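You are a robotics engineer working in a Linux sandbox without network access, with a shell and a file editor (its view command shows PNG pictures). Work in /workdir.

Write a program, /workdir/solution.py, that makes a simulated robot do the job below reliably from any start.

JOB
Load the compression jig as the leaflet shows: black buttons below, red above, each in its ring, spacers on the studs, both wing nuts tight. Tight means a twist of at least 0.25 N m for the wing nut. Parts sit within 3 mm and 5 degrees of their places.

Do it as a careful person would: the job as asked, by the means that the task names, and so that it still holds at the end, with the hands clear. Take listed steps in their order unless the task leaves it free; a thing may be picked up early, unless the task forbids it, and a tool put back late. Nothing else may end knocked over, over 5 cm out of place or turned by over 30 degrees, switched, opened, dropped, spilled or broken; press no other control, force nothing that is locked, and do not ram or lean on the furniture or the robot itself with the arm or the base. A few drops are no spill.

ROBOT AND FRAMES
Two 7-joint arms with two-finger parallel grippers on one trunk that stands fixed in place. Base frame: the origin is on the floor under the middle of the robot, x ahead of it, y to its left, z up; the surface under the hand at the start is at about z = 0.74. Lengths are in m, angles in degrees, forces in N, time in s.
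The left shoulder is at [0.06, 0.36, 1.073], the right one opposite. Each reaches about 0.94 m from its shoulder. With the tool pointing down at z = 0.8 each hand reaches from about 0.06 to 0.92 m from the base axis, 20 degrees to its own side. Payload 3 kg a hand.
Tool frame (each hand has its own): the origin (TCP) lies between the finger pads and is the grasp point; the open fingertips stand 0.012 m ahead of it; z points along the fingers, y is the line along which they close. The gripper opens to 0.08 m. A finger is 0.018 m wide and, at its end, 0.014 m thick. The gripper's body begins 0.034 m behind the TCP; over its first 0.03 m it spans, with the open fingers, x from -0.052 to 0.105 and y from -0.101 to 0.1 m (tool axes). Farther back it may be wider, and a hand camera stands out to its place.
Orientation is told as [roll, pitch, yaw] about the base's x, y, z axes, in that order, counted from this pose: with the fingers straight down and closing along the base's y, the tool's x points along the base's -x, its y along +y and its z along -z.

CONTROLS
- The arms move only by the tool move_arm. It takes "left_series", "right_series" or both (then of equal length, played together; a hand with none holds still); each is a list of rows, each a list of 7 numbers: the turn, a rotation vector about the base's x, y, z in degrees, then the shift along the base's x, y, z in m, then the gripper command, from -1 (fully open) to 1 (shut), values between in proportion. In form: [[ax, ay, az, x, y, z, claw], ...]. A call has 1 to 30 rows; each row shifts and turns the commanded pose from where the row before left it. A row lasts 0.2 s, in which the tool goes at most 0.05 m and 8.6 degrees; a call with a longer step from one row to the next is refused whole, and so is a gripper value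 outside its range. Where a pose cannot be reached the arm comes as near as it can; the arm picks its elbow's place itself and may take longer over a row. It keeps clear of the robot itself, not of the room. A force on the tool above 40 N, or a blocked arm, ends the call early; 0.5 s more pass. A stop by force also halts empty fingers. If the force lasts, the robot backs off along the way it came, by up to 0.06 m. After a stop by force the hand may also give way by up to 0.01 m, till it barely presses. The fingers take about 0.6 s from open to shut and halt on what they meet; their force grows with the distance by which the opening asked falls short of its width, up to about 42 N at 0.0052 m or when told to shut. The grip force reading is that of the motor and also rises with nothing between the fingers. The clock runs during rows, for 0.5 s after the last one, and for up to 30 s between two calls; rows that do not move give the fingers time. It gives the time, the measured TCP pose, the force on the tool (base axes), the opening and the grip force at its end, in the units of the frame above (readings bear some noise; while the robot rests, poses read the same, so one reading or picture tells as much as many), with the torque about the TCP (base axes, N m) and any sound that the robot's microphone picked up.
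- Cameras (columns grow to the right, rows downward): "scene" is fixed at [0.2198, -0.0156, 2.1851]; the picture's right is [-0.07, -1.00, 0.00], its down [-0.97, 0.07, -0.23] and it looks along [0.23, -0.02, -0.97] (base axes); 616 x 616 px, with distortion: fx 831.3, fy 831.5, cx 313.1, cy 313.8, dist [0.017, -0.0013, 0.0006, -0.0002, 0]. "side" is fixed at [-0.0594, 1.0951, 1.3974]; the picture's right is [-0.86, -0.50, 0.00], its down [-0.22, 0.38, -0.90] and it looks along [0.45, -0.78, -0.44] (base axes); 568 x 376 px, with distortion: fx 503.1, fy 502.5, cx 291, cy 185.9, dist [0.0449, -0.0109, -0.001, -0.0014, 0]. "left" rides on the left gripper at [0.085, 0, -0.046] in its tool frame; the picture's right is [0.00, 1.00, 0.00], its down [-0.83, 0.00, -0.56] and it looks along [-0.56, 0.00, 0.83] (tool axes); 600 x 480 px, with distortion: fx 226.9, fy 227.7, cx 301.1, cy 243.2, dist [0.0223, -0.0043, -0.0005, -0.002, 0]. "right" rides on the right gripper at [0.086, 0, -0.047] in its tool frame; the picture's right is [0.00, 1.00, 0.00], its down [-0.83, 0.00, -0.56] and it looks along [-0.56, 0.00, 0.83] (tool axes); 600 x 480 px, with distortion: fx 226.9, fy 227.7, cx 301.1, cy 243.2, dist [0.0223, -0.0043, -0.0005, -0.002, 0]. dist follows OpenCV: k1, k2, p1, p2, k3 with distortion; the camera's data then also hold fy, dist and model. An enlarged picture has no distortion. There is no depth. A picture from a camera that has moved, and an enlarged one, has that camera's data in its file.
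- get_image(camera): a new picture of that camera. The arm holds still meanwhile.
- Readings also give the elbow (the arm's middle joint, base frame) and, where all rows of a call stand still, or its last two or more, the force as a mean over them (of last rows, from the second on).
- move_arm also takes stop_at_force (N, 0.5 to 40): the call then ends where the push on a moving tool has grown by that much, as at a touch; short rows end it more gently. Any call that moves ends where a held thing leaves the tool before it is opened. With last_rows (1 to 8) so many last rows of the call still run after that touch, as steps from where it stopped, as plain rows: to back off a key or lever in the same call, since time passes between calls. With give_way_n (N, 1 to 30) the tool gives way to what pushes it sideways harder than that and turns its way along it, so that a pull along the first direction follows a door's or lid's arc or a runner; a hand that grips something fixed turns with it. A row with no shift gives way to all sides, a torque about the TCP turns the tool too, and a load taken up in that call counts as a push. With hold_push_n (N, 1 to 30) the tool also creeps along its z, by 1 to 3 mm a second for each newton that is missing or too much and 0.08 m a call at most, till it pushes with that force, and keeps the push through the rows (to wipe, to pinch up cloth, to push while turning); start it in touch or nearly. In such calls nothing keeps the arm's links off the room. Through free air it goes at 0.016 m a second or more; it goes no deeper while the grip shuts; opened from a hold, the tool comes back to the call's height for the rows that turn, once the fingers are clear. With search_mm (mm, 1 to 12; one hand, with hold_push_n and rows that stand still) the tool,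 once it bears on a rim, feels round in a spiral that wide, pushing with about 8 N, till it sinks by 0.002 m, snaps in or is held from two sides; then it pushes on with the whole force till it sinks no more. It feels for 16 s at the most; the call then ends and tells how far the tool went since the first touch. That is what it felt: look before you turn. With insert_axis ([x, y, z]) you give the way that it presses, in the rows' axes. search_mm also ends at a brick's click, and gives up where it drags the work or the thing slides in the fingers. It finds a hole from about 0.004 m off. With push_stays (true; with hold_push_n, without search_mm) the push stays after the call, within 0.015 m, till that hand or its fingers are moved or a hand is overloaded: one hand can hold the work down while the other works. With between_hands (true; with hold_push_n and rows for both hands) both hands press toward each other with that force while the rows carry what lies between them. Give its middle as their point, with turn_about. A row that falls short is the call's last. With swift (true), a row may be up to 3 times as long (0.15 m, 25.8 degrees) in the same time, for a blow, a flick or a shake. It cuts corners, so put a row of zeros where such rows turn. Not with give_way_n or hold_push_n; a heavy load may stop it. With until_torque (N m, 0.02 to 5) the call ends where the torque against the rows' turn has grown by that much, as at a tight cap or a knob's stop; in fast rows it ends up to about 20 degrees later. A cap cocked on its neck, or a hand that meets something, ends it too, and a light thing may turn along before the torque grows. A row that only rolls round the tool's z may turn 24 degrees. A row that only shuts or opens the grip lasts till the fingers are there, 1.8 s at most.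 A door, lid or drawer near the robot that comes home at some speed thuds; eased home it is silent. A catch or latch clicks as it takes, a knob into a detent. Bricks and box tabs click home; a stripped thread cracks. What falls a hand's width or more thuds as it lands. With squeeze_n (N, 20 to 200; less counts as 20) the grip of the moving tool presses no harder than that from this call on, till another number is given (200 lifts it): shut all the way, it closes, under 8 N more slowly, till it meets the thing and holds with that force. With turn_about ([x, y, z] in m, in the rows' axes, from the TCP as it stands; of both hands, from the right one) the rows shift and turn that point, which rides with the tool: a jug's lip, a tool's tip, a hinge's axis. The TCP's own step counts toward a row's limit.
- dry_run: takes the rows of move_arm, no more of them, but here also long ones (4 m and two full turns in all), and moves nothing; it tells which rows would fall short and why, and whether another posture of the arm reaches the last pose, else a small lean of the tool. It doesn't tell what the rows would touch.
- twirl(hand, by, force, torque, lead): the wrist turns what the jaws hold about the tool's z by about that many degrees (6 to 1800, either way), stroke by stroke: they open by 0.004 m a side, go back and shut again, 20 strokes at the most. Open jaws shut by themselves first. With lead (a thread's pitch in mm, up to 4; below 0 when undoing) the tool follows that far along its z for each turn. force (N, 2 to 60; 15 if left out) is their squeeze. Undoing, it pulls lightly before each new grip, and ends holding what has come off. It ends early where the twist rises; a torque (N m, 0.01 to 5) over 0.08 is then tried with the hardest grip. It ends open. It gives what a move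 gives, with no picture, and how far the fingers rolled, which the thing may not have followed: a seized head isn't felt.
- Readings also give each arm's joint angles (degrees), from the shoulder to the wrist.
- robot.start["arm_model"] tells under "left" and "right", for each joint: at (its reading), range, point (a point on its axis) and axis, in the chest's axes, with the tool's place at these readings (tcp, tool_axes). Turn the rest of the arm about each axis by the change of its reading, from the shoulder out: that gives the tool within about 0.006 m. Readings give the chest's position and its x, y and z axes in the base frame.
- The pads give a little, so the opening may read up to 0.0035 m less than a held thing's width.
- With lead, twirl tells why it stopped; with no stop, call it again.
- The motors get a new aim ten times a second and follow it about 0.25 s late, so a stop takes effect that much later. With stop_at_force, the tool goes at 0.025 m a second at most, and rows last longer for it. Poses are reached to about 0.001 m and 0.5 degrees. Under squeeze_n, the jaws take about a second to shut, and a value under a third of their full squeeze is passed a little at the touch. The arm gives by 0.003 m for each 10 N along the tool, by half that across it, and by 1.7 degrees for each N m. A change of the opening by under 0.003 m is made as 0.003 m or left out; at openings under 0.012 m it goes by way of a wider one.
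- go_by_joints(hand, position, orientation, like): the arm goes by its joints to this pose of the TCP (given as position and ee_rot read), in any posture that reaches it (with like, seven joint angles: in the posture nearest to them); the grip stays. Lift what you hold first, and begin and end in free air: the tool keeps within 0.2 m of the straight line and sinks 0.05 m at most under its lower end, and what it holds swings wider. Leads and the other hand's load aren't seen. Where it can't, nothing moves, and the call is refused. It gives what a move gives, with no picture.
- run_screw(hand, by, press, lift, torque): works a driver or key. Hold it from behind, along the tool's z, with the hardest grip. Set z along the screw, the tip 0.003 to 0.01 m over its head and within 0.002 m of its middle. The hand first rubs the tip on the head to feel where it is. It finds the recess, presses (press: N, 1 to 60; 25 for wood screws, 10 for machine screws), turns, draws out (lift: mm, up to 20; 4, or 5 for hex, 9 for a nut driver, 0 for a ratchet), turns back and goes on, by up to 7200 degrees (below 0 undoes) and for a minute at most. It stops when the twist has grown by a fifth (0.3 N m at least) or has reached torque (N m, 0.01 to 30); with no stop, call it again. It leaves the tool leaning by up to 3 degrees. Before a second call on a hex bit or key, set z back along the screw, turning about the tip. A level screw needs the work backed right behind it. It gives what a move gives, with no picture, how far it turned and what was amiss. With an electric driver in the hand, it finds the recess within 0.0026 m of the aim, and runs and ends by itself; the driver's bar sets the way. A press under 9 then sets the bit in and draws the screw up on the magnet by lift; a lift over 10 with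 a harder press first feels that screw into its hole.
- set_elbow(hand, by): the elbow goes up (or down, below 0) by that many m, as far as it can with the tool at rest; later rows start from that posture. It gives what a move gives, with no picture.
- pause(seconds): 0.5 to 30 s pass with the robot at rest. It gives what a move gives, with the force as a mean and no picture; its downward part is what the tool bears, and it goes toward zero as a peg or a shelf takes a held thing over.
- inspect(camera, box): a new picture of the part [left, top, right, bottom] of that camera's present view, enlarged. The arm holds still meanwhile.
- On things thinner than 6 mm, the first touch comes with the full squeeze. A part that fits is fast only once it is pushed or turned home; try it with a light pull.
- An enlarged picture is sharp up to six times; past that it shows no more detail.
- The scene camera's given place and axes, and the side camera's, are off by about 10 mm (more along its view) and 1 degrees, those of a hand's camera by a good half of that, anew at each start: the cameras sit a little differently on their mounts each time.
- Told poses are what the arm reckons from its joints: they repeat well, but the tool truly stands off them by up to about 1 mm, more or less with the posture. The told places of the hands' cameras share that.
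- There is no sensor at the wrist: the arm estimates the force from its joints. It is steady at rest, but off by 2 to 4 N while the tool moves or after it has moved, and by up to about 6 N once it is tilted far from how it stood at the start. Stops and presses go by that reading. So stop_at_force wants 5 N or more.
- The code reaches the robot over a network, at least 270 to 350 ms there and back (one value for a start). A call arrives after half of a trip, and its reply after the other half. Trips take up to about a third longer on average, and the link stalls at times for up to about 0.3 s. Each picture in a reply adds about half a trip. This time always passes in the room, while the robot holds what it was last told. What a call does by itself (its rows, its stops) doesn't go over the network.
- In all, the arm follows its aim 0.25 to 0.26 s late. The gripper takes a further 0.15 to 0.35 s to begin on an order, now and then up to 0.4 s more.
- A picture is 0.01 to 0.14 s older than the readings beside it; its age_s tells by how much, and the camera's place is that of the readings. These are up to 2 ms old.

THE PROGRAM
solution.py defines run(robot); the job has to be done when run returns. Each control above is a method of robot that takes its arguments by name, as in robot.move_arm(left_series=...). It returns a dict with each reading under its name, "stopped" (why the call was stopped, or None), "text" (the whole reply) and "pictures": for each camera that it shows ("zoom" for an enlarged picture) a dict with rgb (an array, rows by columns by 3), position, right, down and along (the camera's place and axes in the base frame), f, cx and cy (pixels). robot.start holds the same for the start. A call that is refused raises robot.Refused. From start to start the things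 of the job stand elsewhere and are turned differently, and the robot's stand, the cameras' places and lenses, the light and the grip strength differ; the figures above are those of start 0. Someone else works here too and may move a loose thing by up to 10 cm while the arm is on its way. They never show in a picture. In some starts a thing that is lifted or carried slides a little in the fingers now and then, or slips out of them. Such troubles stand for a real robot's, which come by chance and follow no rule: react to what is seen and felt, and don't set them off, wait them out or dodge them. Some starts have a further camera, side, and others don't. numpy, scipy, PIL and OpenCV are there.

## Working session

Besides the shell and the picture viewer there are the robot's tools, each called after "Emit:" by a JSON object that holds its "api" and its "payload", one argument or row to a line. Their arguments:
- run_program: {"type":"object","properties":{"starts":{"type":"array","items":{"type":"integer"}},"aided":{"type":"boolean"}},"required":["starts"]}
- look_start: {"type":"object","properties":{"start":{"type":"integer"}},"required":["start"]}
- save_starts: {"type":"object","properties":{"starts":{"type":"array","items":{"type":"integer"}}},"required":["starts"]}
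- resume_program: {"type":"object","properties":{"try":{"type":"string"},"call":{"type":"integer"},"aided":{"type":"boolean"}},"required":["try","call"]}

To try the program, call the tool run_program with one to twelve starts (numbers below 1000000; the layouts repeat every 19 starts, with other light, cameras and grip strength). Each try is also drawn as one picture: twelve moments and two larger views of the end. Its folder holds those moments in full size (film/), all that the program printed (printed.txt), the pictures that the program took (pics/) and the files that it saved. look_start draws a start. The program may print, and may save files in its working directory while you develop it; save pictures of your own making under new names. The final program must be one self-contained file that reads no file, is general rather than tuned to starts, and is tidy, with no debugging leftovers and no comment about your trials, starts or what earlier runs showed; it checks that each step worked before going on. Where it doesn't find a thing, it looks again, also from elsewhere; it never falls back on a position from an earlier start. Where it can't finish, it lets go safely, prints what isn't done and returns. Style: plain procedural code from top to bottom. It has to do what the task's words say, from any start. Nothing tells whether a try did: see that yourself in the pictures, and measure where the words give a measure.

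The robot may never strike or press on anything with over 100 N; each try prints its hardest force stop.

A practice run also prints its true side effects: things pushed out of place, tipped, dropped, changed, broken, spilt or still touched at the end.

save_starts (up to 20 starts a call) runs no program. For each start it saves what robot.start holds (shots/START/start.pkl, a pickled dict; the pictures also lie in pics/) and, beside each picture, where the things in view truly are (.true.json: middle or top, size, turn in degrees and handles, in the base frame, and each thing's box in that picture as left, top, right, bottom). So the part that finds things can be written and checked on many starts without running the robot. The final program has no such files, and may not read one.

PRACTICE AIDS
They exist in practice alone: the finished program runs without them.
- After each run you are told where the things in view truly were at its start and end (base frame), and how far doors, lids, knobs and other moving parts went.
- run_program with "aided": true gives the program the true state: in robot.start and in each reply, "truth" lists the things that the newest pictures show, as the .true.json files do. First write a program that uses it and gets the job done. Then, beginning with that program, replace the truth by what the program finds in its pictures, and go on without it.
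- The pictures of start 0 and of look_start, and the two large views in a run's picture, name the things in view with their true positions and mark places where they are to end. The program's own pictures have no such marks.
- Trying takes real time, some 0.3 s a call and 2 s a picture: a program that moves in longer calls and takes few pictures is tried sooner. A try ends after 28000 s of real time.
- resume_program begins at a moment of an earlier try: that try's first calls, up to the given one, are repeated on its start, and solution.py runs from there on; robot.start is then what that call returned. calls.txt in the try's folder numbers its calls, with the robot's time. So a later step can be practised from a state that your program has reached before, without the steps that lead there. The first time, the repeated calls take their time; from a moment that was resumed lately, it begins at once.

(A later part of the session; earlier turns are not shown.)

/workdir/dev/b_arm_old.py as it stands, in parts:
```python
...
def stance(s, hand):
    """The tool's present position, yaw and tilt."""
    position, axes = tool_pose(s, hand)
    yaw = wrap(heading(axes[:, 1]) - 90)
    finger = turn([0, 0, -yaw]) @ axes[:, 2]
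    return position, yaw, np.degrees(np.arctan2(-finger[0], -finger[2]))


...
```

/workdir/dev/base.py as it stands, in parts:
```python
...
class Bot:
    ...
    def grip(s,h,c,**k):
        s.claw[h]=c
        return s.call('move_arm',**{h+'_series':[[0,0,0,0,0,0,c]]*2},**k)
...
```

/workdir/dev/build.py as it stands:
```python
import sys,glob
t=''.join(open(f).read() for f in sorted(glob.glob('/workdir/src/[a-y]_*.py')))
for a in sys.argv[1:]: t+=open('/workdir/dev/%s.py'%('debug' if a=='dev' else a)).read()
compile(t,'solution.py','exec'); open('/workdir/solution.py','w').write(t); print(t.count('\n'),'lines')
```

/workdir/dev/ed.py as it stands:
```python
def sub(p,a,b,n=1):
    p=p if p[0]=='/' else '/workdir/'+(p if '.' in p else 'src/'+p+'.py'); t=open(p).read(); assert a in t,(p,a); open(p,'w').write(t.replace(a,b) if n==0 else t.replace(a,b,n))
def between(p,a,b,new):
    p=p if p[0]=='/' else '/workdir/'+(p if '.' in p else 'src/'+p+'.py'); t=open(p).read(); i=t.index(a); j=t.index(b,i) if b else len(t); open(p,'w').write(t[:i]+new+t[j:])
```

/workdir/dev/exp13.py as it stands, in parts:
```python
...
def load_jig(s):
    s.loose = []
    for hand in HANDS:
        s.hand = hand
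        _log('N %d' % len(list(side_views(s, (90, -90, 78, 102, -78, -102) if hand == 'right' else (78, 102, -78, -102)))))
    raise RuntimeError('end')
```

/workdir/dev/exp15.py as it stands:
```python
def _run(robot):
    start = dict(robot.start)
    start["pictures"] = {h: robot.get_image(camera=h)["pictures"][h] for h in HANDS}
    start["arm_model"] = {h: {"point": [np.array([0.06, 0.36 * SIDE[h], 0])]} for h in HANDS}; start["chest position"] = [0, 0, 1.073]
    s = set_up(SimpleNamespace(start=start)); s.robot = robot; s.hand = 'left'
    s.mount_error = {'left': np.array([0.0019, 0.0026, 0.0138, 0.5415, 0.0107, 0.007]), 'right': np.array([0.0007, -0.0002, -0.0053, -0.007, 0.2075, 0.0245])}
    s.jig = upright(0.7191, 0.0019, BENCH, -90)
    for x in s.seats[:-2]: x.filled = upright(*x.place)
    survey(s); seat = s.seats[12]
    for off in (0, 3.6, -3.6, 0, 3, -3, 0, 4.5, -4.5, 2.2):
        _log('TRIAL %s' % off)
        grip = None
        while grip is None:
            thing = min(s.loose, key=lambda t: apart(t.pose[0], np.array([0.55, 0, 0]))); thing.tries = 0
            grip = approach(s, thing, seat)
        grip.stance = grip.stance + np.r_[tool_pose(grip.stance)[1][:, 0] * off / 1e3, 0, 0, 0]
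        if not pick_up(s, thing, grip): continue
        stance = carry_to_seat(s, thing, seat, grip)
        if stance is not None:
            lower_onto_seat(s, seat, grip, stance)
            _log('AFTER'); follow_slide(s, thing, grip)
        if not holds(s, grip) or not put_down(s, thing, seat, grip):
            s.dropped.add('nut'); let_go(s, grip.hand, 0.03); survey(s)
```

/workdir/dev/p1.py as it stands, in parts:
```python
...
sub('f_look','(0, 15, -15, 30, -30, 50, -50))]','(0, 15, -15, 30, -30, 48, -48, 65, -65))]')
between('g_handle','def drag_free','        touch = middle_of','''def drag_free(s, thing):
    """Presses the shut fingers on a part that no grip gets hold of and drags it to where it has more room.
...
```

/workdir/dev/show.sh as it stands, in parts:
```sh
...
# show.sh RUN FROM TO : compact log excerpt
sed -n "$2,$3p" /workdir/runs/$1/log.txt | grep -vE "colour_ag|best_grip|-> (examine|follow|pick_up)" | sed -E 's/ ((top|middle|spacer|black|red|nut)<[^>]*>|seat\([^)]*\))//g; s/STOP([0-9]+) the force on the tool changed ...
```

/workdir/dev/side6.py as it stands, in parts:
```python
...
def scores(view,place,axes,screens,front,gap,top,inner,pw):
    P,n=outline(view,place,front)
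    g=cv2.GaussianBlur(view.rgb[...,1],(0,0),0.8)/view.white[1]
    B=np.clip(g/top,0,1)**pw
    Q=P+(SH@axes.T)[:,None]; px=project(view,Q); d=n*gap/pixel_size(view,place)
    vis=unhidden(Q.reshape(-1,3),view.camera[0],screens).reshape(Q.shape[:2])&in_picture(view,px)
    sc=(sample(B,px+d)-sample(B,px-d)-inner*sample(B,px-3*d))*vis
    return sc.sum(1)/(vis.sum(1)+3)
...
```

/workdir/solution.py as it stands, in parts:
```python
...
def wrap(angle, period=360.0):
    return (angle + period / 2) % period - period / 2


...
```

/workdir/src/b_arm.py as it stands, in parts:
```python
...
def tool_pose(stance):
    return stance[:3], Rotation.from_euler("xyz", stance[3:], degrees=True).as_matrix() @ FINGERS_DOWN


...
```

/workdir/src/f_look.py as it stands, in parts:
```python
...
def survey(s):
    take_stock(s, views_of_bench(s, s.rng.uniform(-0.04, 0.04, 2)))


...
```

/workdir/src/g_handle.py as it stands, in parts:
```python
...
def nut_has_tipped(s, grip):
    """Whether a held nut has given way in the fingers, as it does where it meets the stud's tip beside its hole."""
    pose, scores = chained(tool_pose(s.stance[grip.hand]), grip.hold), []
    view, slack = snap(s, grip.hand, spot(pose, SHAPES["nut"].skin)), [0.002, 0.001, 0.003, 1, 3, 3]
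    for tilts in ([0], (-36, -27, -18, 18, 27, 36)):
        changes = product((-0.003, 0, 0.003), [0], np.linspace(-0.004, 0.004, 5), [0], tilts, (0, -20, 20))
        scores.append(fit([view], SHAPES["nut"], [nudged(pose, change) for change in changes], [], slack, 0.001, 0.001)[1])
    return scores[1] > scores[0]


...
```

```bash
cd /workdir && python3 - <<'E'
import sys; sys.path.insert(0,'/workdir/dev')
from ed import sub
sub('g_handle','return scores[1] > scores[0]\n','return scores[1] > scores[0] + 0.03\n')
t=open('/workdir/dev/exp15.py').read()
t=t[:t.index('    survey(s); seat')]+'''    survey(s)
    global pick_up
    real, offs = pick_up, [3.6, 0, 0, 0, 0, 0, 0, 0, 0]
    def pick_up(s, thing, grip):
        grip.stance = grip.stance + np.r_[tool_pose(grip.stance)[1][:, 0] * offs.pop(0) / 1e3, 0, 0, 0]
        return real(s, thing, grip)
    load_jig(s)
'''
open('/workdir/dev/exp16.py','w').write(t)
E
python3 dev/build.py dev exp16
```

```text
1811 lines
```

Emit:
{"api": "resume_program", "payload": {
  "try": "060_start167",
  "call": 265,
  "aided": true
}}

```text
start 167: the program ran to its end; ended at 846 s after 147 calls; force stops 0; side effects: none; picture: runs/063_start167/film.png
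truly, at the start (base frame, m): compression jig middle [0.718, 0.0, 0.776], turned -90.0 degrees; spacer ring middle [0.635, -0.067, 0.745], turned 58.0 degrees; spacer ring middle [0.724, 0.388, 0.745], turned 139.0 degrees; rubber button middle [0.692, -0.214, 0.746], turned 111.0 degrees; rubber button middle [0.549, -0.282, 0.746], turned 29.0 degrees; rubber button middle [0.536, -0.362, 0.746], turned 81.0 degrees; middle plate middle [0.772, 0.23, 0.758], turned -66.0 degrees; spacer ring middle [0.639, 0.111, 0.745], turned -120.0 degrees; spacer ring middle [0.656, 0.259, 0.745], turned -95.0 degrees; rubber button middle [0.807, -0.075, 0.746], turned -49.0 degrees; rubber button middle [0.635, -0.182, 0.746], turned -54.0 degrees; rubber button middle [0.679, -0.385, 0.746], turned -133.0 degrees; top plate middle [0.846, 0.262, 0.758], turned -66.0 degrees; wing nut middle [0.571, -0.055, 0.75], turned -117.0 degrees; wing nut middle [0.818, -0.192, 0.75], turned -147.0 degrees; plate rest middle [0.809, 0.246, 0.747], turned -66.0 degrees
truly, at the end (base frame, m): compression jig middle [0.718, 0.0, 0.776], turned -89.0 degrees; spacer ring middle [0.718, 0.068, 0.783], turned 110.0 degrees; rubber button middle [0.718, 0.036, 0.764], turned 127.0 degrees; middle plate middle [0.718, 0.001, 0.774], turned -89.0 degrees; spacer ring middle [0.718, 0.067, 0.763], turned -102.0 degrees; rubber button middle [0.718, 0.001, 0.785], turned -139.0 degrees; rubber button middle [0.719, -0.035, 0.785], turned -23.0 degrees; rubber button middle [0.718, 0.036, 0.785], turned -87.0 degrees; top plate middle [0.719, 0.001, 0.795], turned -89.0 degrees; wing nut middle [0.718, 0.067, 0.812], turned -5.0 degrees; wing nut middle [0.719, -0.067, 0.814], turned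 138.0 degrees; leaflet middle [1.055, -0.083, 0.873], turned -81.0 degrees; plate rest middle [0.809, 0.246, 0.747], turned -66.0 degrees
```

```bash
cd /workdir; f=$(ls -td runs/*_start167 | head -1)/log.txt; grep "approach\|fit.* nut \|follow_slide True\|follow_slide False\|STOP\|search\|lower_onto_seat [TF]\|SOUND\|Error\|tipped [TF]\|put_down [TF]\|EVAL" $f | sed 's/^ *//; s/move . \[[^]]*\] stop_at_force=/sf/; s/ the force on the tool changed by as much as w//' | cut -c1-150 | head -80
```

```text
approach  nut<576.0 -48.0 740.0|0.0 0.0 0.0> seat(nut -66 None)  @14
fit (v8) nut -> (<572.3 -52.7 740.0|0.0 0.0 62.6> 0.907) vs truth [1.3 2.3 0.5] tilt 0 yaw -117.0
-> approach None
approach  nut<572.3 -52.7 740.0|0.0 0.0 62.6> seat(nut -66 None)  @16
fit (v9) nut -> (<572.0 -52.6 740.0|0.0 -0.0 61.9> 0.811) vs truth [1.  2.4 0.5] tilt 0 yaw -117.0
-> approach grip(left [572.0 -52.6 754.0|-0.0 0.0 -118.1] hold <0.0 0.0 14.0|180.0 0.0 0.0>)
fit (v10) nut -> (<718.9 67.6 841.5|-0.0 0.0 -149.2> 0.593) vs truth [-4.1 -1.4 -0. ] tilt 0 yaw 31.0
fit (v10) nut -> (<719.0 67.9 842.6|-0.0 -16.9 -150.0> 0.695) vs truth [-1.4  0.4  0.6] tilt 0 yaw 31.0
-> follow_slide True hold <0.0 0.0 13.5|-180.0 0.0 -1.0> TRUE [-4.2 -0.8  3. ] tilt 0
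sf8-> STOP1 off -0.3 0.1 -12.6|0.1 at [719.9 69.0 824.6|0.0 0.0 29.0] w17.4 F[1.7, -0.6, 2.1] M0.13
search-> STOP2 it sank and bears again, or is held from two  at [725.2 74.8 814.4|-0.2 -0.3 29.0] w17.4 F[1.0, 0.6, 3.1] M0.05
-> lower_onto_seat True
fit (v12) nut -> (<728.4 76.6 802.5|0.3 0.5 -150.5> 0.685) vs truth [-3.7 -1.4  2. ] tilt 37 yaw 30.0
fit (v12) nut -> (<728.8 76.9 804.4|0.4 -26.9 -151.0> 0.794) vs truth [0.9 1.3 2.7] tilt 37 yaw 30.0
-> nut_has_tipped True
sf8-> STOP2 off -0.5 0.1 -2.3|0.3 at [660.5 159.9 756.8|0.1 0.3 -3.4] w17.4 F[2.0, -0.5, -1.1] M-0.06
-> put_down True
approach  nut<660.1 160.0 740.0|0.0 0.0 177.5> seat(nut -66 None)  @33
fit (v13) nut -> (<660.8 162.5 740.0|-0.0 0.0 174.8> 0.868) vs truth [0.8 2.5 0.5] tilt 0 yaw -6.0
-> approach grip(left [660.8 162.5 754.0|0.0 0.0 -5.2] hold <-0.0 0.0 14.0|180.0 -0.0 0.0>)
fit (v14) nut -> (<719.1 69.6 842.1|0.0 -0.0 -150.1> 0.889) vs truth [1.1 1.6 0.6] tilt 0 yaw 29.0
fit (v14) nut -> (<719.1 69.6 841.9|0.0 -3.9 -150.0> 0.791) vs truth [1.7 2.  0.4] tilt 0 yaw 29.0
-> follow_slide True hold <-0.0 0.7 12.9|180.0 -0.0 0.2> TRUE [ 1.7 -0.1  3. ] tilt 0
sf8-> STOP1 off -0.4 0.5 -13.7|0.2 at [720.1 68.0 825.7|-0.2 0.0 29.9] w17.4 F[0.5, 0.7, -0.6] M-0.04
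search-> STOP2 it sank and bears again, or is held from two  at [718.5 68.5 819.2|0.0 0.1 31.1] w17.4 F[1.0, 0.4, 0.3] M0.11
sf8-> STOP2 off 0.0 -0.2 -7.1|0.6 at [718.5 68.6 819.1|-0.1 0.0 30.7] w17.4 F[0.9, 0.6, 0.9] M-0.02
-> lower_onto_seat True
fit (v16) nut -> (<718.7 69.3 806.8|-0.2 0.4 -152.5> 0.926) vs truth [1.7 2.3 0.3] tilt 0 yaw 28.0
fit (v16) nut -> (<720.5 70.0 808.5|0.4 -18.6 -152.2> 0.681) vs truth [6.5 4.6 1.5] tilt 0 yaw 28.0
-> nut_has_tipped False
fit (v17) nut -> (<717.8 68.4 805.1|-0.1 -0.0 -8.6> 0.694) vs truth [ 0.8  1.5 -0.4] tilt 0 yaw 169.0
fit (v18) nut -> (<718.2 68.9 804.5|-0.0 0.1 171.9> 0.823) vs truth [ 1.2  1.9 -1. ] tilt 0 yaw -7.0
fit (v19) nut -> (<718.4 68.8 803.8|-0.0 -0.1 -6.4> 0.829) vs truth [ 1.4  1.8 -0.7] tilt 0 yaw 174.0
fit (v20) nut -> (<718.2 68.8 803.1|0.0 0.1 173.4> 0.801) vs truth [ 1.2  1.8 -0.4] tilt 0 yaw -6.0
fit (v21) nut -> (<718.5 68.9 802.6|0.0 -0.1 -6.9> 0.807) vs truth [ 1.4  1.9 -0.9] tilt 0 yaw 174.0
fit (v22) nut -> (<718.4 68.9 801.8|0.0 0.1 173.2> 0.782) vs truth [ 1.4  0.9 -0.7] tilt 0 yaw -6.0
fit (v23) nut -> (<718.6 69.1 801.4|-0.0 -0.1 -6.6> 0.81) vs truth [ 1.6  1.1 -1.1] tilt 0 yaw 174.0
fit (v24) nut -> (<718.5 69.1 800.5|0.0 0.1 173.4> 0.825) vs truth [ 1.5  1.1 -1. ] tilt 0 yaw -6.0
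approach  nut<816.0 -192.0 740.0|0.0 0.0 0.0> seat(nut 66 None)  @107
fit (v25) nut -> (<817.6 -192.7 740.0|-0.0 -0.0 33.1> 0.859) vs truth [-0.4 -0.7  0.5] tilt 0 yaw -147.0
-> approach None
approach  nut<817.6 -192.7 740.0|-0.0 -0.0 33.1> seat(nut 66 None)  @110
fit (v26) nut -> (<817.7 -193.0 740.0|-0.0 -0.0 32.7> 0.906) vs truth [-0.3 -1.   0.5] tilt 0 yaw -147.0
-> approach grip(right [817.7 -193.0 754.0|-0.0 -0.0 32.7] hold <-0.0 0.0 14.0|-180.0 0.0 -180.0>)
fit (v27) nut -> (<718.9 -64.2 841.5|-0.0 -0.0 165.4> 0.901) vs truth [-0.1 -0.2  0. ] tilt 0 yaw -14.0
fit (v27) nut -> (<718.9 -64.2 841.4|0.0 3.8 165.8> 0.74) vs truth [-0.8 -0.  -0.2] tilt 0 yaw -14.0
-> follow_slide True hold <-0.0 0.3 13.6|180.0 -0.0 179.8> TRUE [0.  0.  3.1] tilt 0
sf8-> STOP1 off -0.1 0.5 -12.0|0.1 at [717.6 -66.2 824.1|0.0 -0.1 164.8] w17.1 F[-1.5, -2.0, -0.7] M-0.04
search-> STOP2 it sank and bears again, or is held from two  at [716.6 -66.8 819.2|-0.1 0.0 164.8] w17.1 F[2.6, 0.9, 2.2] M0.09
sf8-> STOP2 off 0.7 0.8 -6.9|0.1 at [716.6 -66.8 819.0|-0.1 0.1 164.8] w17.1 F[3.1, 0.6, 1.0] M0.1
-> lower_onto_seat True
fit (v29) nut -> (<715.8 -66.7 805.5|0.0 -0.5 162.3> 0.896) vs truth [-0.1 -0.8  0. ] tilt 0 yaw -18.0
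fit (v29) nut -> (<715.1 -66.3 807.8|0.3 26.7 165.1> 0.644) vs truth [-5.5  0.9  1.2] tilt 0 yaw -18.0
-> nut_has_tipped False
fit (v30) nut -> (<716.9 -66.5 804.2|0.1 0.1 -58.8> 0.672) vs truth [ 0.9 -0.5 -0.3] tilt 0 yaw 123.0
fit (v31) nut -> (<718.7 -66.3 800.9|0.0 0.1 138.1> 0.514) vs truth [ 2.7 -0.3 -3.6] tilt 0 yaw -47.0
fit (v32) nut -> (<719.2 -66.4 803.0|-0.0 0.1 -43.2> 0.785) vs truth [ 0.2  0.6 -0.5] tilt 0 yaw 138.0
EVAL worst 134.5: 1.0 1.2 0.4 1.0 1.2 0.4 n2.5 n4.5
```

```bash
cd /workdir && python3 - <<'E'
import sys; sys.path.insert(0,'/workdir/dev')
from ed import sub
sub('g_handle','''    """Looks at a part closely with the hand that is to take it; gives the grip, or None. A nut is looked at again
    if the hand has to turn for it, so that the camera's sideways error falls along the line in which the jaws centre it."""
''','''    """Looks at a part closely with the hand that is to take it; gives the grip, or None."""
''')
sub('g_handle','''    turned = thing.kind == "nut" and thing.tries == 1 and abs(wrap(grip.stance[5] - s.stance[hand][5])) > 30
    return grip if s.hand == hand and not turned else None
''','''    return grip if s.hand == hand else None
''')
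E
python3 dev/build.py && cp solution.py dev/final_064.py && diff dev/final_060.py solution.py; grep -n "truth\|open(\|imwrite\|pickle" solution.py
```

```text
1693 lines
1345a1346,1355
> def nut_has_tipped(s, grip):
>     """Whether a held nut has given way in the fingers, as it does where it meets the stud's tip beside its hole."""
>     pose, scores = chained(tool_pose(s.stance[grip.hand]), grip.hold), []
>     view, slack = snap(s, grip.hand, spot(pose, SHAPES["nut"].skin)), [0.002, 0.001, 0.003, 1, 3, 3]
>     for tilts in ([0], (-36, -27, -18, 18, 27, 36)):
>         changes = product((-0.003, 0, 0.003), [0], np.linspace(-0.004, 0.004, 5), [0], tilts, (0, -20, 20))
>         scores.append(fit([view], SHAPES["nut"], [nudged(pose, change) for change in changes], [], slack, 0.001, 0.001)[1])
>     return scores[1] > scores[0] + 0.03
> 
> 
1355a1366,1367
>                 if thing.tries < 6 and nut_has_tipped(s, grip):
>                     return False
```

Emit:
{"api": "run_program", "payload": {
  "starts": [178,179,180,181,182,183,184,185,186,187,188,189]
}}

```text
start 178: the program ran to its end; ended at 232 s after 100 calls; force stops 0; side effects: none; picture: runs/064_start178/film.png
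truly, at the start (base frame, m): compression jig middle [0.659, -0.129, 0.776], turned -136.0 degrees; spacer ring middle [0.865, 0.04, 0.745], turned -63.0 degrees; spacer ring middle [0.685, 0.0, 0.745], turned 37.0 degrees; rubber button middle [0.494, -0.446, 0.746], turned 87.0 degrees; rubber button middle [0.756, -0.292, 0.746], turned -157.0 degrees; rubber button middle [0.711, -0.361, 0.746], turned -137.0 degrees; middle plate middle [0.715, 0.128, 0.758], turned -89.0 degrees; spacer ring middle [0.623, 0.057, 0.745], turned 165.0 degrees; spacer ring middle [0.649, 0.138, 0.745], turned -94.0 degrees; rubber button middle [0.845, -0.224, 0.746], turned 76.0 degrees; rubber button middle [0.737, 0.004, 0.746], turned -110.0 degrees; rubber button middle [0.798, -0.024, 0.746], turned 156.0 degrees; top plate middle [0.795, 0.13, 0.758], turned -89.0 degrees; wing nut middle [0.529, -0.261, 0.75], turned 95.0 degrees; wing nut middle [0.702, -0.487, 0.75], turned 38.0 degrees; plate rest middle [0.755, 0.129, 0.747], turned -89.0 degrees
truly, at the end (base frame, m): compression jig middle [0.659, -0.129, 0.776], turned -136.0 degrees; spacer ring middle [0.865, 0.04, 0.745], turned -63.0 degrees; spacer ring middle [0.685, 0.0, 0.745], turned 37.0 degrees; rubber button middle [0.494, -0.446, 0.746], turned 87.0 degrees; rubber button middle [0.756, -0.292, 0.746], turned -157.0 degrees; rubber button middle [0.711, -0.361, 0.746], turned -137.0 degrees; middle plate middle [0.715, 0.128, 0.758], turned -89.0 degrees; spacer ring middle [0.623, 0.057, 0.745], turned 165.0 degrees; spacer ring middle [0.649, 0.138, 0.745], turned -94.0 degrees; rubber button middle [0.845, -0.224, 0.746], turned 76.0 degrees; rubber button middle [0.737, 0.004, 0.746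], turned -110.0 degrees; rubber button middle [0.798, -0.024, 0.746], turned 156.0 degrees; top plate middle [0.795, 0.13, 0.758], turned -89.0 degrees; wing nut middle [0.529, -0.261, 0.75], turned 95.0 degrees; wing nut middle [0.702, -0.487, 0.75], turned 38.0 degrees
Not done: the jig was not found, or the cameras could not be calibrated on it. Parts not in place: spacer, spacer, black, black, black, middle, spacer, spacer, red, red, red, top, nut, nut. The wing nuts are not tight.

start 179: the program ran to its end; ended at 1059 s after 506 calls; force stops 0; side effects: none; picture: runs/064_start179/film.png
truly, at the start (base frame, m): compression jig middle [0.686, 0.068, 0.776], turned -61.0 degrees; spacer ring middle [0.519, 0.259, 0.745], turned 41.0 degrees; spacer ring middle [0.775, 0.274, 0.745], turned -72.0 degrees; rubber button middle [0.792, -0.095, 0.746], turned 78.0 degrees; rubber button middle [0.53, -0.025, 0.746], turned 35.0 degrees; rubber button middle [0.584, -0.067, 0.746], turned 94.0 degrees; middle plate middle [0.613, 0.265, 0.758], turned -90.0 degrees; spacer ring middle [0.652, 0.399, 0.745], turned -126.0 degrees; spacer ring middle [0.763, 0.354, 0.745], turned 77.0 degrees; rubber button middle [0.761, -0.199, 0.746], turned -144.0 degrees; rubber button middle [0.747, -0.323, 0.746], turned -114.0 degrees; rubber button middle [0.476, -0.163, 0.746], turned -83.0 degrees; top plate middle [0.693, 0.265, 0.758], turned -90.0 degrees; wing nut middle [0.528, -0.101, 0.75], turned -38.0 degrees; wing nut middle [0.676, -0.278, 0.75], turned 104.0 degrees; plate rest middle [0.653, 0.265, 0.747], turned -90.0 degrees
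truly, at the end (base frame, m): compression jig middle [0.684, 0.067, 0.776], turned -62.0 degrees; spacer ring middle [0.653, 0.126, 0.763], turned 39.0 degrees; spacer ring middle [0.714, 0.008, 0.763], turned -106.0 degrees; rubber button middle [0.699, 0.036, 0.764], turned -164.0 degrees; rubber button middle [0.667, 0.099, 0.764], turned 48.0 degrees; rubber button middle [0.684, 0.067, 0.764], turned 121.0 degrees; middle plate middle [0.683, 0.067, 0.774], turned -63.0 degrees; spacer ring middle [0.653, 0.126, 0.783], turned -141.0 degrees; spacer ring middle [0.715, 0.007, 0.783], turned 13.0 degrees; rubber button middle [0.684, 0.067, 0.784], turned -116.0 degrees; rubber button middle [0.667, 0.099, 0.784], turned -41.0 degrees; rubber button middle [0.7, 0.036, 0.784], turned -71.0 degrees; top plate middle [0.684, 0.067, 0.794], turned -63.0 degrees; wing nut middle [0.715, 0.007, 0.809], turned 19.0 degrees; wing nut middle [0.653, 0.126, 0.809], turned -16.0 degrees
The jig is loaded and both wing nuts are tight.

start 180: the program ran to its end; ended at 1086 s after 516 calls; force stops 0; side effects: none; picture: runs/064_start180/film.png
truly, at the start (base frame, m): compression jig middle [0.448, -0.281, 0.776], turned -29.0 degrees; spacer ring middle [0.373, -0.064, 0.745], turned 110.0 degrees; spacer ring middle [0.626, 0.36, 0.745], turned -21.0 degrees; rubber button middle [0.664, -0.239, 0.746], turned -9.0 degrees; rubber button middle [0.592, -0.226, 0.746], turned -33.0 degrees; rubber button middle [0.611, -0.332, 0.746], turned 154.0 degrees; middle plate middle [0.529, 0.157, 0.758], turned -97.0 degrees; spacer ring middle [0.453, 0.28, 0.745], turned 43.0 degrees; spacer ring middle [0.548, 0.279, 0.745], turned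 -100.0 degrees; rubber button middle [0.699, 0.185, 0.746], turned 166.0 degrees; rubber button middle [0.518, -0.06, 0.746], turned 7.0 degrees; rubber button middle [0.677, -0.4, 0.746], turned 38.0 degrees; top plate middle [0.608, 0.147, 0.758], turned -97.0 degrees; wing nut middle [0.508, -0.454, 0.75], turned 169.0 degrees; wing nut middle [0.599, -0.166, 0.75], turned -22.0 degrees; plate rest middle [0.569, 0.152, 0.747], turned -97.0 degrees
truly, at the end (base frame, m): compression jig middle [0.439, -0.288, 0.776], turned -35.0 degrees; spacer ring middle [0.494, -0.326, 0.763], turned -15.0 degrees; spacer ring middle [0.384, -0.25, 0.783], turned -87.0 degrees; rubber button middle [0.41, -0.269, 0.764], turned -103.0 degrees; rubber button middle [0.439, -0.288, 0.764], turned -127.0 degrees; rubber button middle [0.468, -0.308, 0.764], turned 73.0 degrees; middle plate middle [0.438, -0.288, 0.774], turned 145.0 degrees; spacer ring middle [0.383, -0.25, 0.763], turned 83.0 degrees; spacer ring middle [0.494, -0.326, 0.783], turned -135.0 degrees; rubber button middle [0.411, -0.269, 0.784], turned 177.0 degrees; rubber button middle [0.44, -0.289, 0.784], turned 4.0 degrees; rubber button middle [0.469, -0.309, 0.784], turned -41.0 degrees; top plate middle [0.439, -0.288, 0.794], turned -34.0 degrees; wing nut middle [0.494, -0.326, 0.809], turned -50.0 degrees; wing nut middle [0.384, -0.25, 0.809], turned -40.0 degrees
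The jig is loaded and both wing nuts are tight.

start 181: the program ran to its end; ended at 1130 s after 535 calls; force stops 0; side effects: none; picture: runs/064_start181/film.png
truly, at the start (base frame, m): compression jig middle [0.531, 0.015, 0.776], turned 8.0 degrees; spacer ring middle [0.378, 0.131, 0.745], turned -169.0 degrees; spacer ring middle [0.656, 0.479, 0.745], turned 71.0 degrees; rubber button middle [0.702, -0.332, 0.746], turned -48.0 degrees; rubber button middle [0.42, -0.177, 0.746], turned -47.0 degrees; rubber button middle [0.552, -0.13, 0.746], turned 168.0 degrees; middle plate middle [0.543, 0.189, 0.758], turned -81.0 degrees; spacer ring middle [0.488, 0.544, 0.745], turned 165.0 degrees; spacer ring middle [0.576, 0.361, 0.745], turned -11.0 degrees; rubber button middle [0.763, 0.226, 0.746], turned 71.0 degrees; rubber button middle [0.614, -0.256, 0.746], turned -51.0 degrees; rubber button middle [0.636, -0.091, 0.746], turned 68.0 degrees; top plate middle [0.622, 0.202, 0.758], turned -81.0 degrees; wing nut middle [0.734, -0.106, 0.75], turned 81.0 degrees; wing nut middle [0.639, -0.335, 0.75], turned -98.0 degrees; plate rest middle [0.582, 0.196, 0.747], turned -81.0 degrees
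truly, at the end (base frame, m): compression jig middle [0.529, 0.012, 0.776], turned 6.0 degrees; spacer ring middle [0.462, 0.005, 0.763], turned 121.0 degrees; spacer ring middle [0.462, 0.005, 0.783], turned -73.0 degrees; rubber button middle [0.563, 0.015, 0.764], turned -73.0 degrees; rubber button middle [0.494, 0.008, 0.764], turned -117.0 degrees; rubber button middle [0.528, 0.012, 0.764], turned -111.0 degrees; middle plate middle [0.529, 0.012, 0.774], turned -174.0 degrees; spacer ring middle [0.595, 0.019, 0.783], turned 141.0 degrees; spacer ring middle [0.595, 0.019, 0.763], turned 7.0 degrees; rubber button middle [0.564, 0.015, 0.784], turned 137.0 degrees; rubber button middle [0.496, 0.009, 0.784], turned -105.0 degrees; rubber button middle [0.529, 0.012, 0.784], turned 100.0 degrees; top plate middle [0.528, 0.012, 0.794], turned -173.0 degrees; wing nut middle [0.462, 0.005, 0.809], turned -50.0 degrees; wing nut middle [0.595, 0.019, 0.809], turned 52.0 degrees
The jig is loaded and both wing nuts are tight.

start 182: the program ran to its end; ended at 1091 s after 513 calls; force stops 0; side effects: none; picture: runs/064_start182/film.png
truly, at the start (base frame, m): compression jig middle [0.543, -0.199, 0.776], turned 57.0 degrees; spacer ring middle [0.678, -0.056, 0.745], turned 46.0 degrees; spacer ring middle [0.511, 0.314, 0.745], turned -89.0 degrees; rubber button middle [0.501, 0.037, 0.746], turned -156.0 degrees; rubber button middle [0.671, -0.275, 0.746], turned 56.0 degrees; rubber button middle [0.564, -0.348, 0.746], turned 103.0 degrees; middle plate middle [0.623, 0.088, 0.758], turned -71.0 degrees; spacer ring middle [0.45, 0.155, 0.745], turned 177.0 degrees; spacer ring middle [0.71, 0.269, 0.745], turned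 165.0 degrees; rubber button middle [0.731, -0.21, 0.746], turned 155.0 degrees; rubber button middle [0.703, -0.116, 0.746], turned 146.0 degrees; rubber button middle [0.616, -0.412, 0.746], turned -168.0 degrees; top plate middle [0.699, 0.114, 0.758], turned -71.0 degrees; wing nut middle [0.652, -0.214, 0.75], turned 120.0 degrees; wing nut middle [0.658, -0.321, 0.75], turned -3.0 degrees; plate rest middle [0.661, 0.101, 0.747], turned -71.0 degrees
truly, at the end (base frame, m): compression jig middle [0.541, -0.199, 0.776], turned 58.0 degrees; spacer ring middle [0.505, -0.255, 0.763], turned 29.0 degrees; spacer ring middle [0.577, -0.143, 0.783], turned -137.0 degrees; rubber button middle [0.56, -0.169, 0.764], turned 172.0 degrees; rubber button middle [0.541, -0.198, 0.764], turned 38.0 degrees; rubber button middle [0.522, -0.228, 0.764], turned 86.0 degrees; middle plate middle [0.542, -0.199, 0.774], turned -122.0 degrees; spacer ring middle [0.577, -0.143, 0.763], turned 130.0 degrees; spacer ring middle [0.506, -0.255, 0.783], turned 118.0 degrees; rubber button middle [0.56, -0.169, 0.784], turned 167.0 degrees; rubber button middle [0.541, -0.198, 0.784], turned 144.0 degrees; rubber button middle [0.521, -0.229, 0.784], turned -155.0 degrees; top plate middle [0.541, -0.198, 0.794], turned -122.0 degrees; wing nut middle [0.505, -0.255, 0.809], turned -115.0 degrees; wing nut middle [0.577, -0.142, 0.809], turned -130.0 degrees
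The jig is loaded and both wing nuts are tight.

start 183: the program ran to its end; ended at 1055 s after 515 calls; force stops 0; side effects: none; picture: runs/064_start183/film.png
truly, at the start (base frame, m): compression jig middle [0.553, -0.128, 0.776], turned 41.0 degrees; spacer ring middle [0.676, -0.111, 0.745], turned 26.0 degrees; spacer ring middle [0.666, 0.246, 0.745], turned 43.0 degrees; rubber button middle [0.6, -0.405, 0.746], turned -76.0 degrees; rubber button middle [0.676, -0.249, 0.746], turned 54.0 degrees; rubber button middle [0.747, -0.023, 0.746], turned 112.0 degrees; middle plate middle [0.661, 0.116, 0.758], turned -81.0 degrees; spacer ring middle [0.732, 0.371, 0.745], turned -2.0 degrees; spacer ring middle [0.509, -0.013, 0.745], turned 166.0 degrees; rubber button middle [0.766, -0.174, 0.746], turned -152.0 degrees; rubber button middle [0.704, -0.177, 0.746], turned -160.0 degrees; rubber button middle [0.718, -0.343, 0.746], turned 59.0 degrees; top plate middle [0.74, 0.129, 0.758], turned -81.0 degrees; wing nut middle [0.934, -0.422, 0.75], turned 64.0 degrees; wing nut middle [0.565, -0.253, 0.75], turned 164.0 degrees; plate rest middle [0.701, 0.123, 0.747], turned -81.0 degrees
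truly, at the end (base frame, m): compression jig middle [0.548, -0.127, 0.776], turned 40.0 degrees; spacer ring middle [0.599, -0.084, 0.763], turned 82.0 degrees; spacer ring middle [0.497, -0.17, 0.783], turned -10.0 degrees; rubber button middle [0.575, -0.104, 0.764], turned -81.0 degrees; rubber button middle [0.548, -0.127, 0.764], turned 35.0 degrees; rubber button middle [0.522, -0.149, 0.764], turned 91.0 degrees; middle plate middle [0.549, -0.126, 0.774], turned -139.0 degrees; spacer ring middle [0.599, -0.084, 0.783], turned -51.0 degrees; spacer ring middle [0.497, -0.17, 0.763], turned 115.0 degrees; rubber button middle [0.522, -0.149, 0.784], turned -142.0 degrees; rubber button middle [0.548, -0.127, 0.784], turned -133.0 degrees; rubber button middle [0.575, -0.105, 0.784], turned 53.0 degrees; top plate middle [0.548, -0.128, 0.794], turned -140.0 degrees; wing nut middle [0.6, -0.084, 0.809], turned -173.0 degrees; wing nut middle [0.497, -0.17, 0.809], turned -78.0 degrees
The jig is loaded and both wing nuts are tight.

start 184: the program ran to its end; ended at 1048 s after 508 calls; force stops 0; side effects: none; picture: runs/064_start184/film.png
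truly, at the start (base frame, m): compression jig middle [0.4, 0.094, 0.776], turned 165.0 degrees; spacer ring middle [0.656, 0.435, 0.745], turned 42.0 degrees; spacer ring middle [0.44, 0.182, 0.745], turned -19.0 degrees; rubber button middle [0.302, -0.221, 0.746], turned -36.0 degrees; rubber button middle [0.588, 0.112, 0.746], turned 150.0 degrees; rubber button middle [0.559, -0.02, 0.746], turned 119.0 degrees; middle plate middle [0.565, 0.242, 0.758], turned -71.0 degrees; spacer ring middle [0.413, 0.284, 0.745], turned 48.0 degrees; spacer ring middle [0.483, 0.475, 0.745], turned -142.0 degrees; rubber button middle [0.542, 0.046, 0.746], turned -26.0 degrees; rubber button middle [0.479, -0.078, 0.746], turned 54.0 degrees; rubber button middle [0.526, -0.165, 0.746], turned -171.0 degrees; top plate middle [0.641, 0.267, 0.758], turned -71.0 degrees; wing nut middle [0.534, -0.253, 0.75], turned 175.0 degrees; wing nut middle [0.656, 0.036, 0.75], turned 157.0 degrees; plate rest middle [0.603, 0.255, 0.747], turned -71.0 degrees
truly, at the end (base frame, m): compression jig middle [0.392, 0.092, 0.776], turned 160.0 degrees; spacer ring middle [0.328, 0.114, 0.783], turned 52.0 degrees; spacer ring middle [0.455, 0.069, 0.763], turned 37.0 degrees; rubber button middle [0.359, 0.103, 0.764], turned 49.0 degrees; rubber button middle [0.392, 0.092, 0.764], turned -169.0 degrees; rubber button middle [0.424, 0.079, 0.764], turned -155.0 degrees; middle plate middle [0.391, 0.092, 0.774], turned -20.0 degrees; spacer ring middle [0.329, 0.114, 0.763], turned 74.0 degrees; spacer ring middle [0.454, 0.069, 0.783], turned -147.0 degrees; rubber button middle [0.391, 0.091, 0.784], turned -16.0 degrees; rubber button middle [0.425, 0.079, 0.784], turned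 109.0 degrees; rubber button middle [0.358, 0.103, 0.784], turned -131.0 degrees; top plate middle [0.391, 0.092, 0.794], turned -19.0 degrees; wing nut middle [0.329, 0.114, 0.809], turned 96.0 degrees; wing nut middle [0.455, 0.069, 0.809], turned -37.0 degrees
The jig is loaded and both wing nuts are tight.

start 185: the program ran to its end; ended at 1192 s after 587 calls; force stops 0; side effects: none; picture: runs/064_start185/film.png
truly, at the start (base frame, m): compression jig middle [0.609, -0.181, 0.776], turned -178.0 degrees; spacer ring middle [0.86, 0.183, 0.745], turned 82.0 degrees; spacer ring middle [0.758, -0.024, 0.745], turned -60.0 degrees; rubber button middle [0.601, -0.332, 0.746], turned -145.0 degrees; rubber button middle [0.736, -0.253, 0.746], turned -166.0 degrees; rubber button middle [0.857, -0.1, 0.746], turned 172.0 degrees; middle plate middle [0.652, 0.136, 0.758], turned -92.0 degrees; spacer ring middle [0.493, 0.124, 0.745], turned 44.0 degrees; spacer ring middle [0.807, 0.357, 0.745], turned 6.0 degrees; rubber button middle [0.836, 0.107, 0.746], turned -112.0 degrees; rubber button middle [0.67, -0.385, 0.746], turned 42.0 degrees; rubber button middle [0.693, -0.044, 0.746], turned -177.0 degrees; top plate middle [0.732, 0.134, 0.758], turned -92.0 degrees; wing nut middle [0.753, -0.307, 0.75], turned 157.0 degrees; wing nut middle [0.672, -0.313, 0.75], turned 61.0 degrees; plate rest middle [0.692, 0.135, 0.747], turned -92.0 degrees
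truly, at the end (base frame, m): compression jig middle [0.606, -0.182, 0.776], turned -178.0 degrees; spacer ring middle [0.539, -0.185, 0.783], turned 22.0 degrees; spacer ring middle [0.539, -0.184, 0.763], turned -58.0 degrees; rubber button middle [0.572, -0.183, 0.764], turned 173.0 degrees; rubber button middle [0.606, -0.182, 0.764], turned 166.0 degrees; rubber button middle [0.641, -0.182, 0.764], turned 160.0 degrees; middle plate middle [0.607, -0.183, 0.774], turned -178.0 degrees; spacer ring middle [0.672, -0.18, 0.763], turned 1.0 degrees; spacer ring middle [0.672, -0.181, 0.783], turned -22.0 degrees; rubber button middle [0.641, -0.181, 0.784], turned -66.0 degrees; rubber button middle [0.572, -0.183, 0.784], turned -2.0 degrees; rubber button middle [0.606, -0.183, 0.784], turned 155.0 degrees; top plate middle [0.605, -0.182, 0.794], turned -178.0 degrees; wing nut middle [0.673, -0.181, 0.809], turned -109.0 degrees; wing nut middle [0.539, -0.184, 0.809], turned 179.0 degrees
The jig is loaded and both wing nuts are tight.

start 186: the program ran to its end; ended at 581 s after 278 calls; force stops 0; side effects: cs button02 on the floor; picture: runs/064_start186/film.png
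truly, at the start (base frame, m): compression jig middle [0.718, 0.0, 0.776], turned -90.0 degrees; spacer ring middle [0.635, -0.067, 0.745], turned 58.0 degrees; spacer ring middle [0.724, 0.388, 0.745], turned 139.0 degrees; rubber button middle [0.692, -0.214, 0.746], turned 111.0 degrees; rubber button middle [0.549, -0.282, 0.746], turned 29.0 degrees; rubber button middle [0.536, -0.362, 0.746], turned 81.0 degrees; middle plate middle [0.772, 0.23, 0.758], turned -66.0 degrees; spacer ring middle [0.639, 0.111, 0.745], turned -120.0 degrees; spacer ring middle [0.656, 0.259, 0.745], turned -95.0 degrees; rubber button middle [0.807, -0.075, 0.746], turned -49.0 degrees; rubber button middle [0.635, -0.182, 0.746], turned -54.0 degrees; rubber button middle [0.679, -0.385, 0.746], turned -133.0 degrees; top plate middle [0.846, 0.262, 0.758], turned -66.0 degrees; wing nut middle [0.571, -0.055, 0.75], turned -117.0 degrees; wing nut middle [0.818, -0.192, 0.75], turned -147.0 degrees
truly, at the end (base frame, m): compression jig middle [0.718, 0.0, 0.776], turned -90.0 degrees; spacer ring middle [0.718, -0.067, 0.763], turned 119.0 degrees; spacer ring middle [0.724, 0.388, 0.745], turned 139.0 degrees; rubber button middle [0.718, 0.0, 0.764], turned -160.0 degrees; rubber button middle [0.718, -0.035, 0.764], turned 72.0 degrees; rubber button middle [0.522, 0.431, 0.014], turned 48.0 degrees; middle plate middle [0.772, 0.23, 0.758], turned -66.0 degrees; spacer ring middle [0.718, 0.067, 0.763], turned -150.0 degrees; spacer ring middle [0.656, 0.259, 0.745], turned -95.0 degrees; rubber button middle [0.807, -0.075, 0.746], turned -49.0 degrees; rubber button middle [0.635, -0.182, 0.746], turned -54.0 degrees; rubber button middle [0.679, -0.385, 0.746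], turned -133.0 degrees; top plate middle [0.846, 0.262, 0.758], turned -66.0 degrees; wing nut middle [0.571, -0.055, 0.75], turned -117.0 degrees; wing nut middle [0.818, -0.192, 0.75], turned -147.0 degrees
Not done: a part (black) is not found within reach. Parts not in place: black, middle, spacer, spacer, red, red, red, top, nut, nut. The wing nuts are not tight.

start 187: the program ran to its end; ended at 1187 s after 569 calls; force stops 1, the hardest at 40 N; side effects: none; picture: runs/064_start187/film.png
truly, at the start (base frame, m): compression jig middle [0.639, -0.189, 0.776], turned -79.0 degrees; spacer ring middle [0.719, -0.029, 0.745], turned 14.0 degrees; spacer ring middle [0.553, 0.28, 0.745], turned -175.0 degrees; rubber button middle [0.683, -0.4, 0.746], turned 140.0 degrees; rubber button middle [0.414, -0.123, 0.746], turned 34.0 degrees; rubber button middle [0.705, -0.514, 0.746], turned -114.0 degrees; middle plate middle [0.583, 0.096, 0.758], turned -96.0 degrees; spacer ring middle [0.69, 0.239, 0.745], turned 120.0 degrees; spacer ring middle [0.501, 0.097, 0.745], turned 162.0 degrees; rubber button middle [0.739, -0.26, 0.746], turned -54.0 degrees; rubber button middle [0.537, -0.368, 0.746], turned 99.0 degrees; rubber button middle [0.468, -0.139, 0.746], turned -175.0 degrees; top plate middle [0.663, 0.088, 0.758], turned -96.0 degrees; wing nut middle [0.502, -0.453, 0.75], turned -109.0 degrees; wing nut middle [0.66, -0.335, 0.75], turned -14.0 degrees; plate rest middle [0.623, 0.092, 0.747], turned -96.0 degrees
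truly, at the end (base frame, m): compression jig middle [0.635, -0.188, 0.776], turned -86.0 degrees; spacer ring middle [0.64, -0.255, 0.763], turned -3.0 degrees; spacer ring middle [0.63, -0.122, 0.783], turned 160.0 degrees; rubber button middle [0.635, -0.187, 0.764], turned -111.0 degrees; rubber button middle [0.638, -0.223, 0.764], turned -22.0 degrees; rubber button middle [0.632, -0.153, 0.764], turned -51.0 degrees; middle plate middle [0.635, -0.188, 0.774], turned -85.0 degrees; spacer ring middle [0.64, -0.254, 0.783], turned 101.0 degrees; spacer ring middle [0.63, -0.122, 0.763], turned 66.0 degrees; rubber button middle [0.636, -0.188, 0.784], turned -4.0 degrees; rubber button middle [0.638, -0.221, 0.784], turned 149.0 degrees; rubber button middle [0.633, -0.152, 0.784], turned -156.0 degrees; top plate middle [0.636, -0.187, 0.795], turned -86.0 degrees; wing nut middle [0.63, -0.121, 0.809], turned 175.0 degrees; wing nut middle [0.64, -0.255, 0.809], turned -123.0 degrees
The jig is loaded and both wing nuts are tight.

start 188: the program ran to its end; ended at 1131 s after 542 calls; force stops 0; side effects: none; picture: runs/064_start188/film.png
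truly, at the start (base frame, m): compression jig middle [0.622, -0.069, 0.776], turned -23.0 degrees; spacer ring middle [0.806, -0.038, 0.745], turned 169.0 degrees; spacer ring middle [0.549, 0.354, 0.745], turned -82.0 degrees; rubber button middle [0.607, -0.459, 0.746], turned -78.0 degrees; rubber button middle [0.877, -0.059, 0.746], turned 168.0 degrees; rubber button middle [0.713, -0.254, 0.746], turned 113.0 degrees; middle plate middle [0.707, 0.17, 0.758], turned -80.0 degrees; spacer ring middle [0.88, 0.093, 0.745], turned 164.0 degrees; spacer ring middle [0.567, 0.103, 0.745], turned 99.0 degrees; rubber button middle [0.807, -0.304, 0.746], turned 48.0 degrees; rubber button middle [0.772, -0.09, 0.746], turned 162.0 degrees; rubber button middle [0.791, -0.204, 0.746], turned 126.0 degrees; top plate middle [0.785, 0.184, 0.758], turned -80.0 degrees; wing nut middle [0.644, -0.281, 0.75], turned -59.0 degrees; wing nut middle [0.886, -0.258, 0.75], turned 96.0 degrees; plate rest middle [0.746, 0.177, 0.747], turned -80.0 degrees
truly, at the end (base frame, m): compression jig middle [0.621, -0.069, 0.776], turned -25.0 degrees; spacer ring middle [0.682, -0.098, 0.763], turned -156.0 degrees; spacer ring middle [0.561, -0.041, 0.783], turned -79.0 degrees; rubber button middle [0.59, -0.055, 0.764], turned 47.0 degrees; rubber button middle [0.653, -0.084, 0.764], turned -172.0 degrees; rubber button middle [0.622, -0.069, 0.764], turned 149.0 degrees; middle plate middle [0.622, -0.069, 0.774], turned -25.0 degrees; spacer ring middle [0.682, -0.098, 0.783], turned -101.0 degrees; spacer ring middle [0.561, -0.041, 0.763], turned 90.0 degrees; rubber button middle [0.59, -0.055, 0.784], turned 113.0 degrees; rubber button middle [0.621, -0.07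, 0.784], turned -149.0 degrees; rubber button middle [0.654, -0.085, 0.784], turned -139.0 degrees; top plate middle [0.621, -0.07, 0.794], turned -25.0 degrees; wing nut middle [0.682, -0.098, 0.809], turned 35.0 degrees; wing nut middle [0.56, -0.041, 0.809], turned -15.0 degrees
The jig is loaded and both wing nuts are tight.

start 189: the program ran to its end; ended at 1068 s after 519 calls; force stops 0; side effects: none; picture: runs/064_start189/film.png
truly, at the start (base frame, m): compression jig middle [0.552, 0.004, 0.776], turned -14.0 degrees; spacer ring middle [0.388, 0.19, 0.745], turned 163.0 degrees; spacer ring middle [0.6, 0.413, 0.745], turned 5.0 degrees; rubber button middle [0.697, -0.294, 0.746], turned 180.0 degrees; rubber button middle [0.767, -0.246, 0.746], turned 149.0 degrees; rubber button middle [0.593, 0.152, 0.746], turned 180.0 degrees; middle plate middle [0.552, 0.278, 0.758], turned -89.0 degrees; spacer ring middle [0.539, 0.164, 0.745], turned -115.0 degrees; spacer ring middle [0.645, 0.098, 0.745], turned -11.0 degrees; rubber button middle [0.595, 0.106, 0.746], turned -4.0 degrees; rubber button middle [0.387, 0.057, 0.746], turned 26.0 degrees; rubber button middle [0.566, -0.122, 0.746], turned 136.0 degrees; top plate middle [0.632, 0.279, 0.758], turned -89.0 degrees; wing nut middle [0.634, -0.107, 0.75], turned -90.0 degrees; wing nut middle [0.394, -0.245, 0.75], turned -165.0 degrees; plate rest middle [0.592, 0.278, 0.747], turned -89.0 degrees
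truly, at the end (base frame, m): compression jig middle [0.551, 0.003, 0.776], turned -16.0 degrees; spacer ring middle [0.615, -0.015, 0.783], turned 177.0 degrees; spacer ring middle [0.487, 0.022, 0.783], turned 34.0 degrees; rubber button middle [0.517, 0.013, 0.764], turned -60.0 degrees; rubber button middle [0.584, -0.006, 0.764], turned -137.0 degrees; rubber button middle [0.55, 0.004, 0.764], turned -167.0 degrees; middle plate middle [0.551, 0.004, 0.774], turned -15.0 degrees; spacer ring middle [0.486, 0.021, 0.763], turned -70.0 degrees; spacer ring middle [0.615, -0.015, 0.763], turned 36.0 degrees; rubber button middle [0.552, 0.004, 0.784], turned 25.0 degrees; rubber button middle [0.517, 0.013, 0.784], turned 71.0 degrees; rubber button middle [0.586, -0.006, 0.784], turned -120.0 degrees; top plate middle [0.55, 0.003, 0.794], turned -15.0 degrees; wing nut middle [0.615, -0.015, 0.809], turned 25.0 degrees; wing nut middle [0.486, 0.022, 0.809], turned -166.0 degrees
The jig is loaded and both wing nuts are tight.
```

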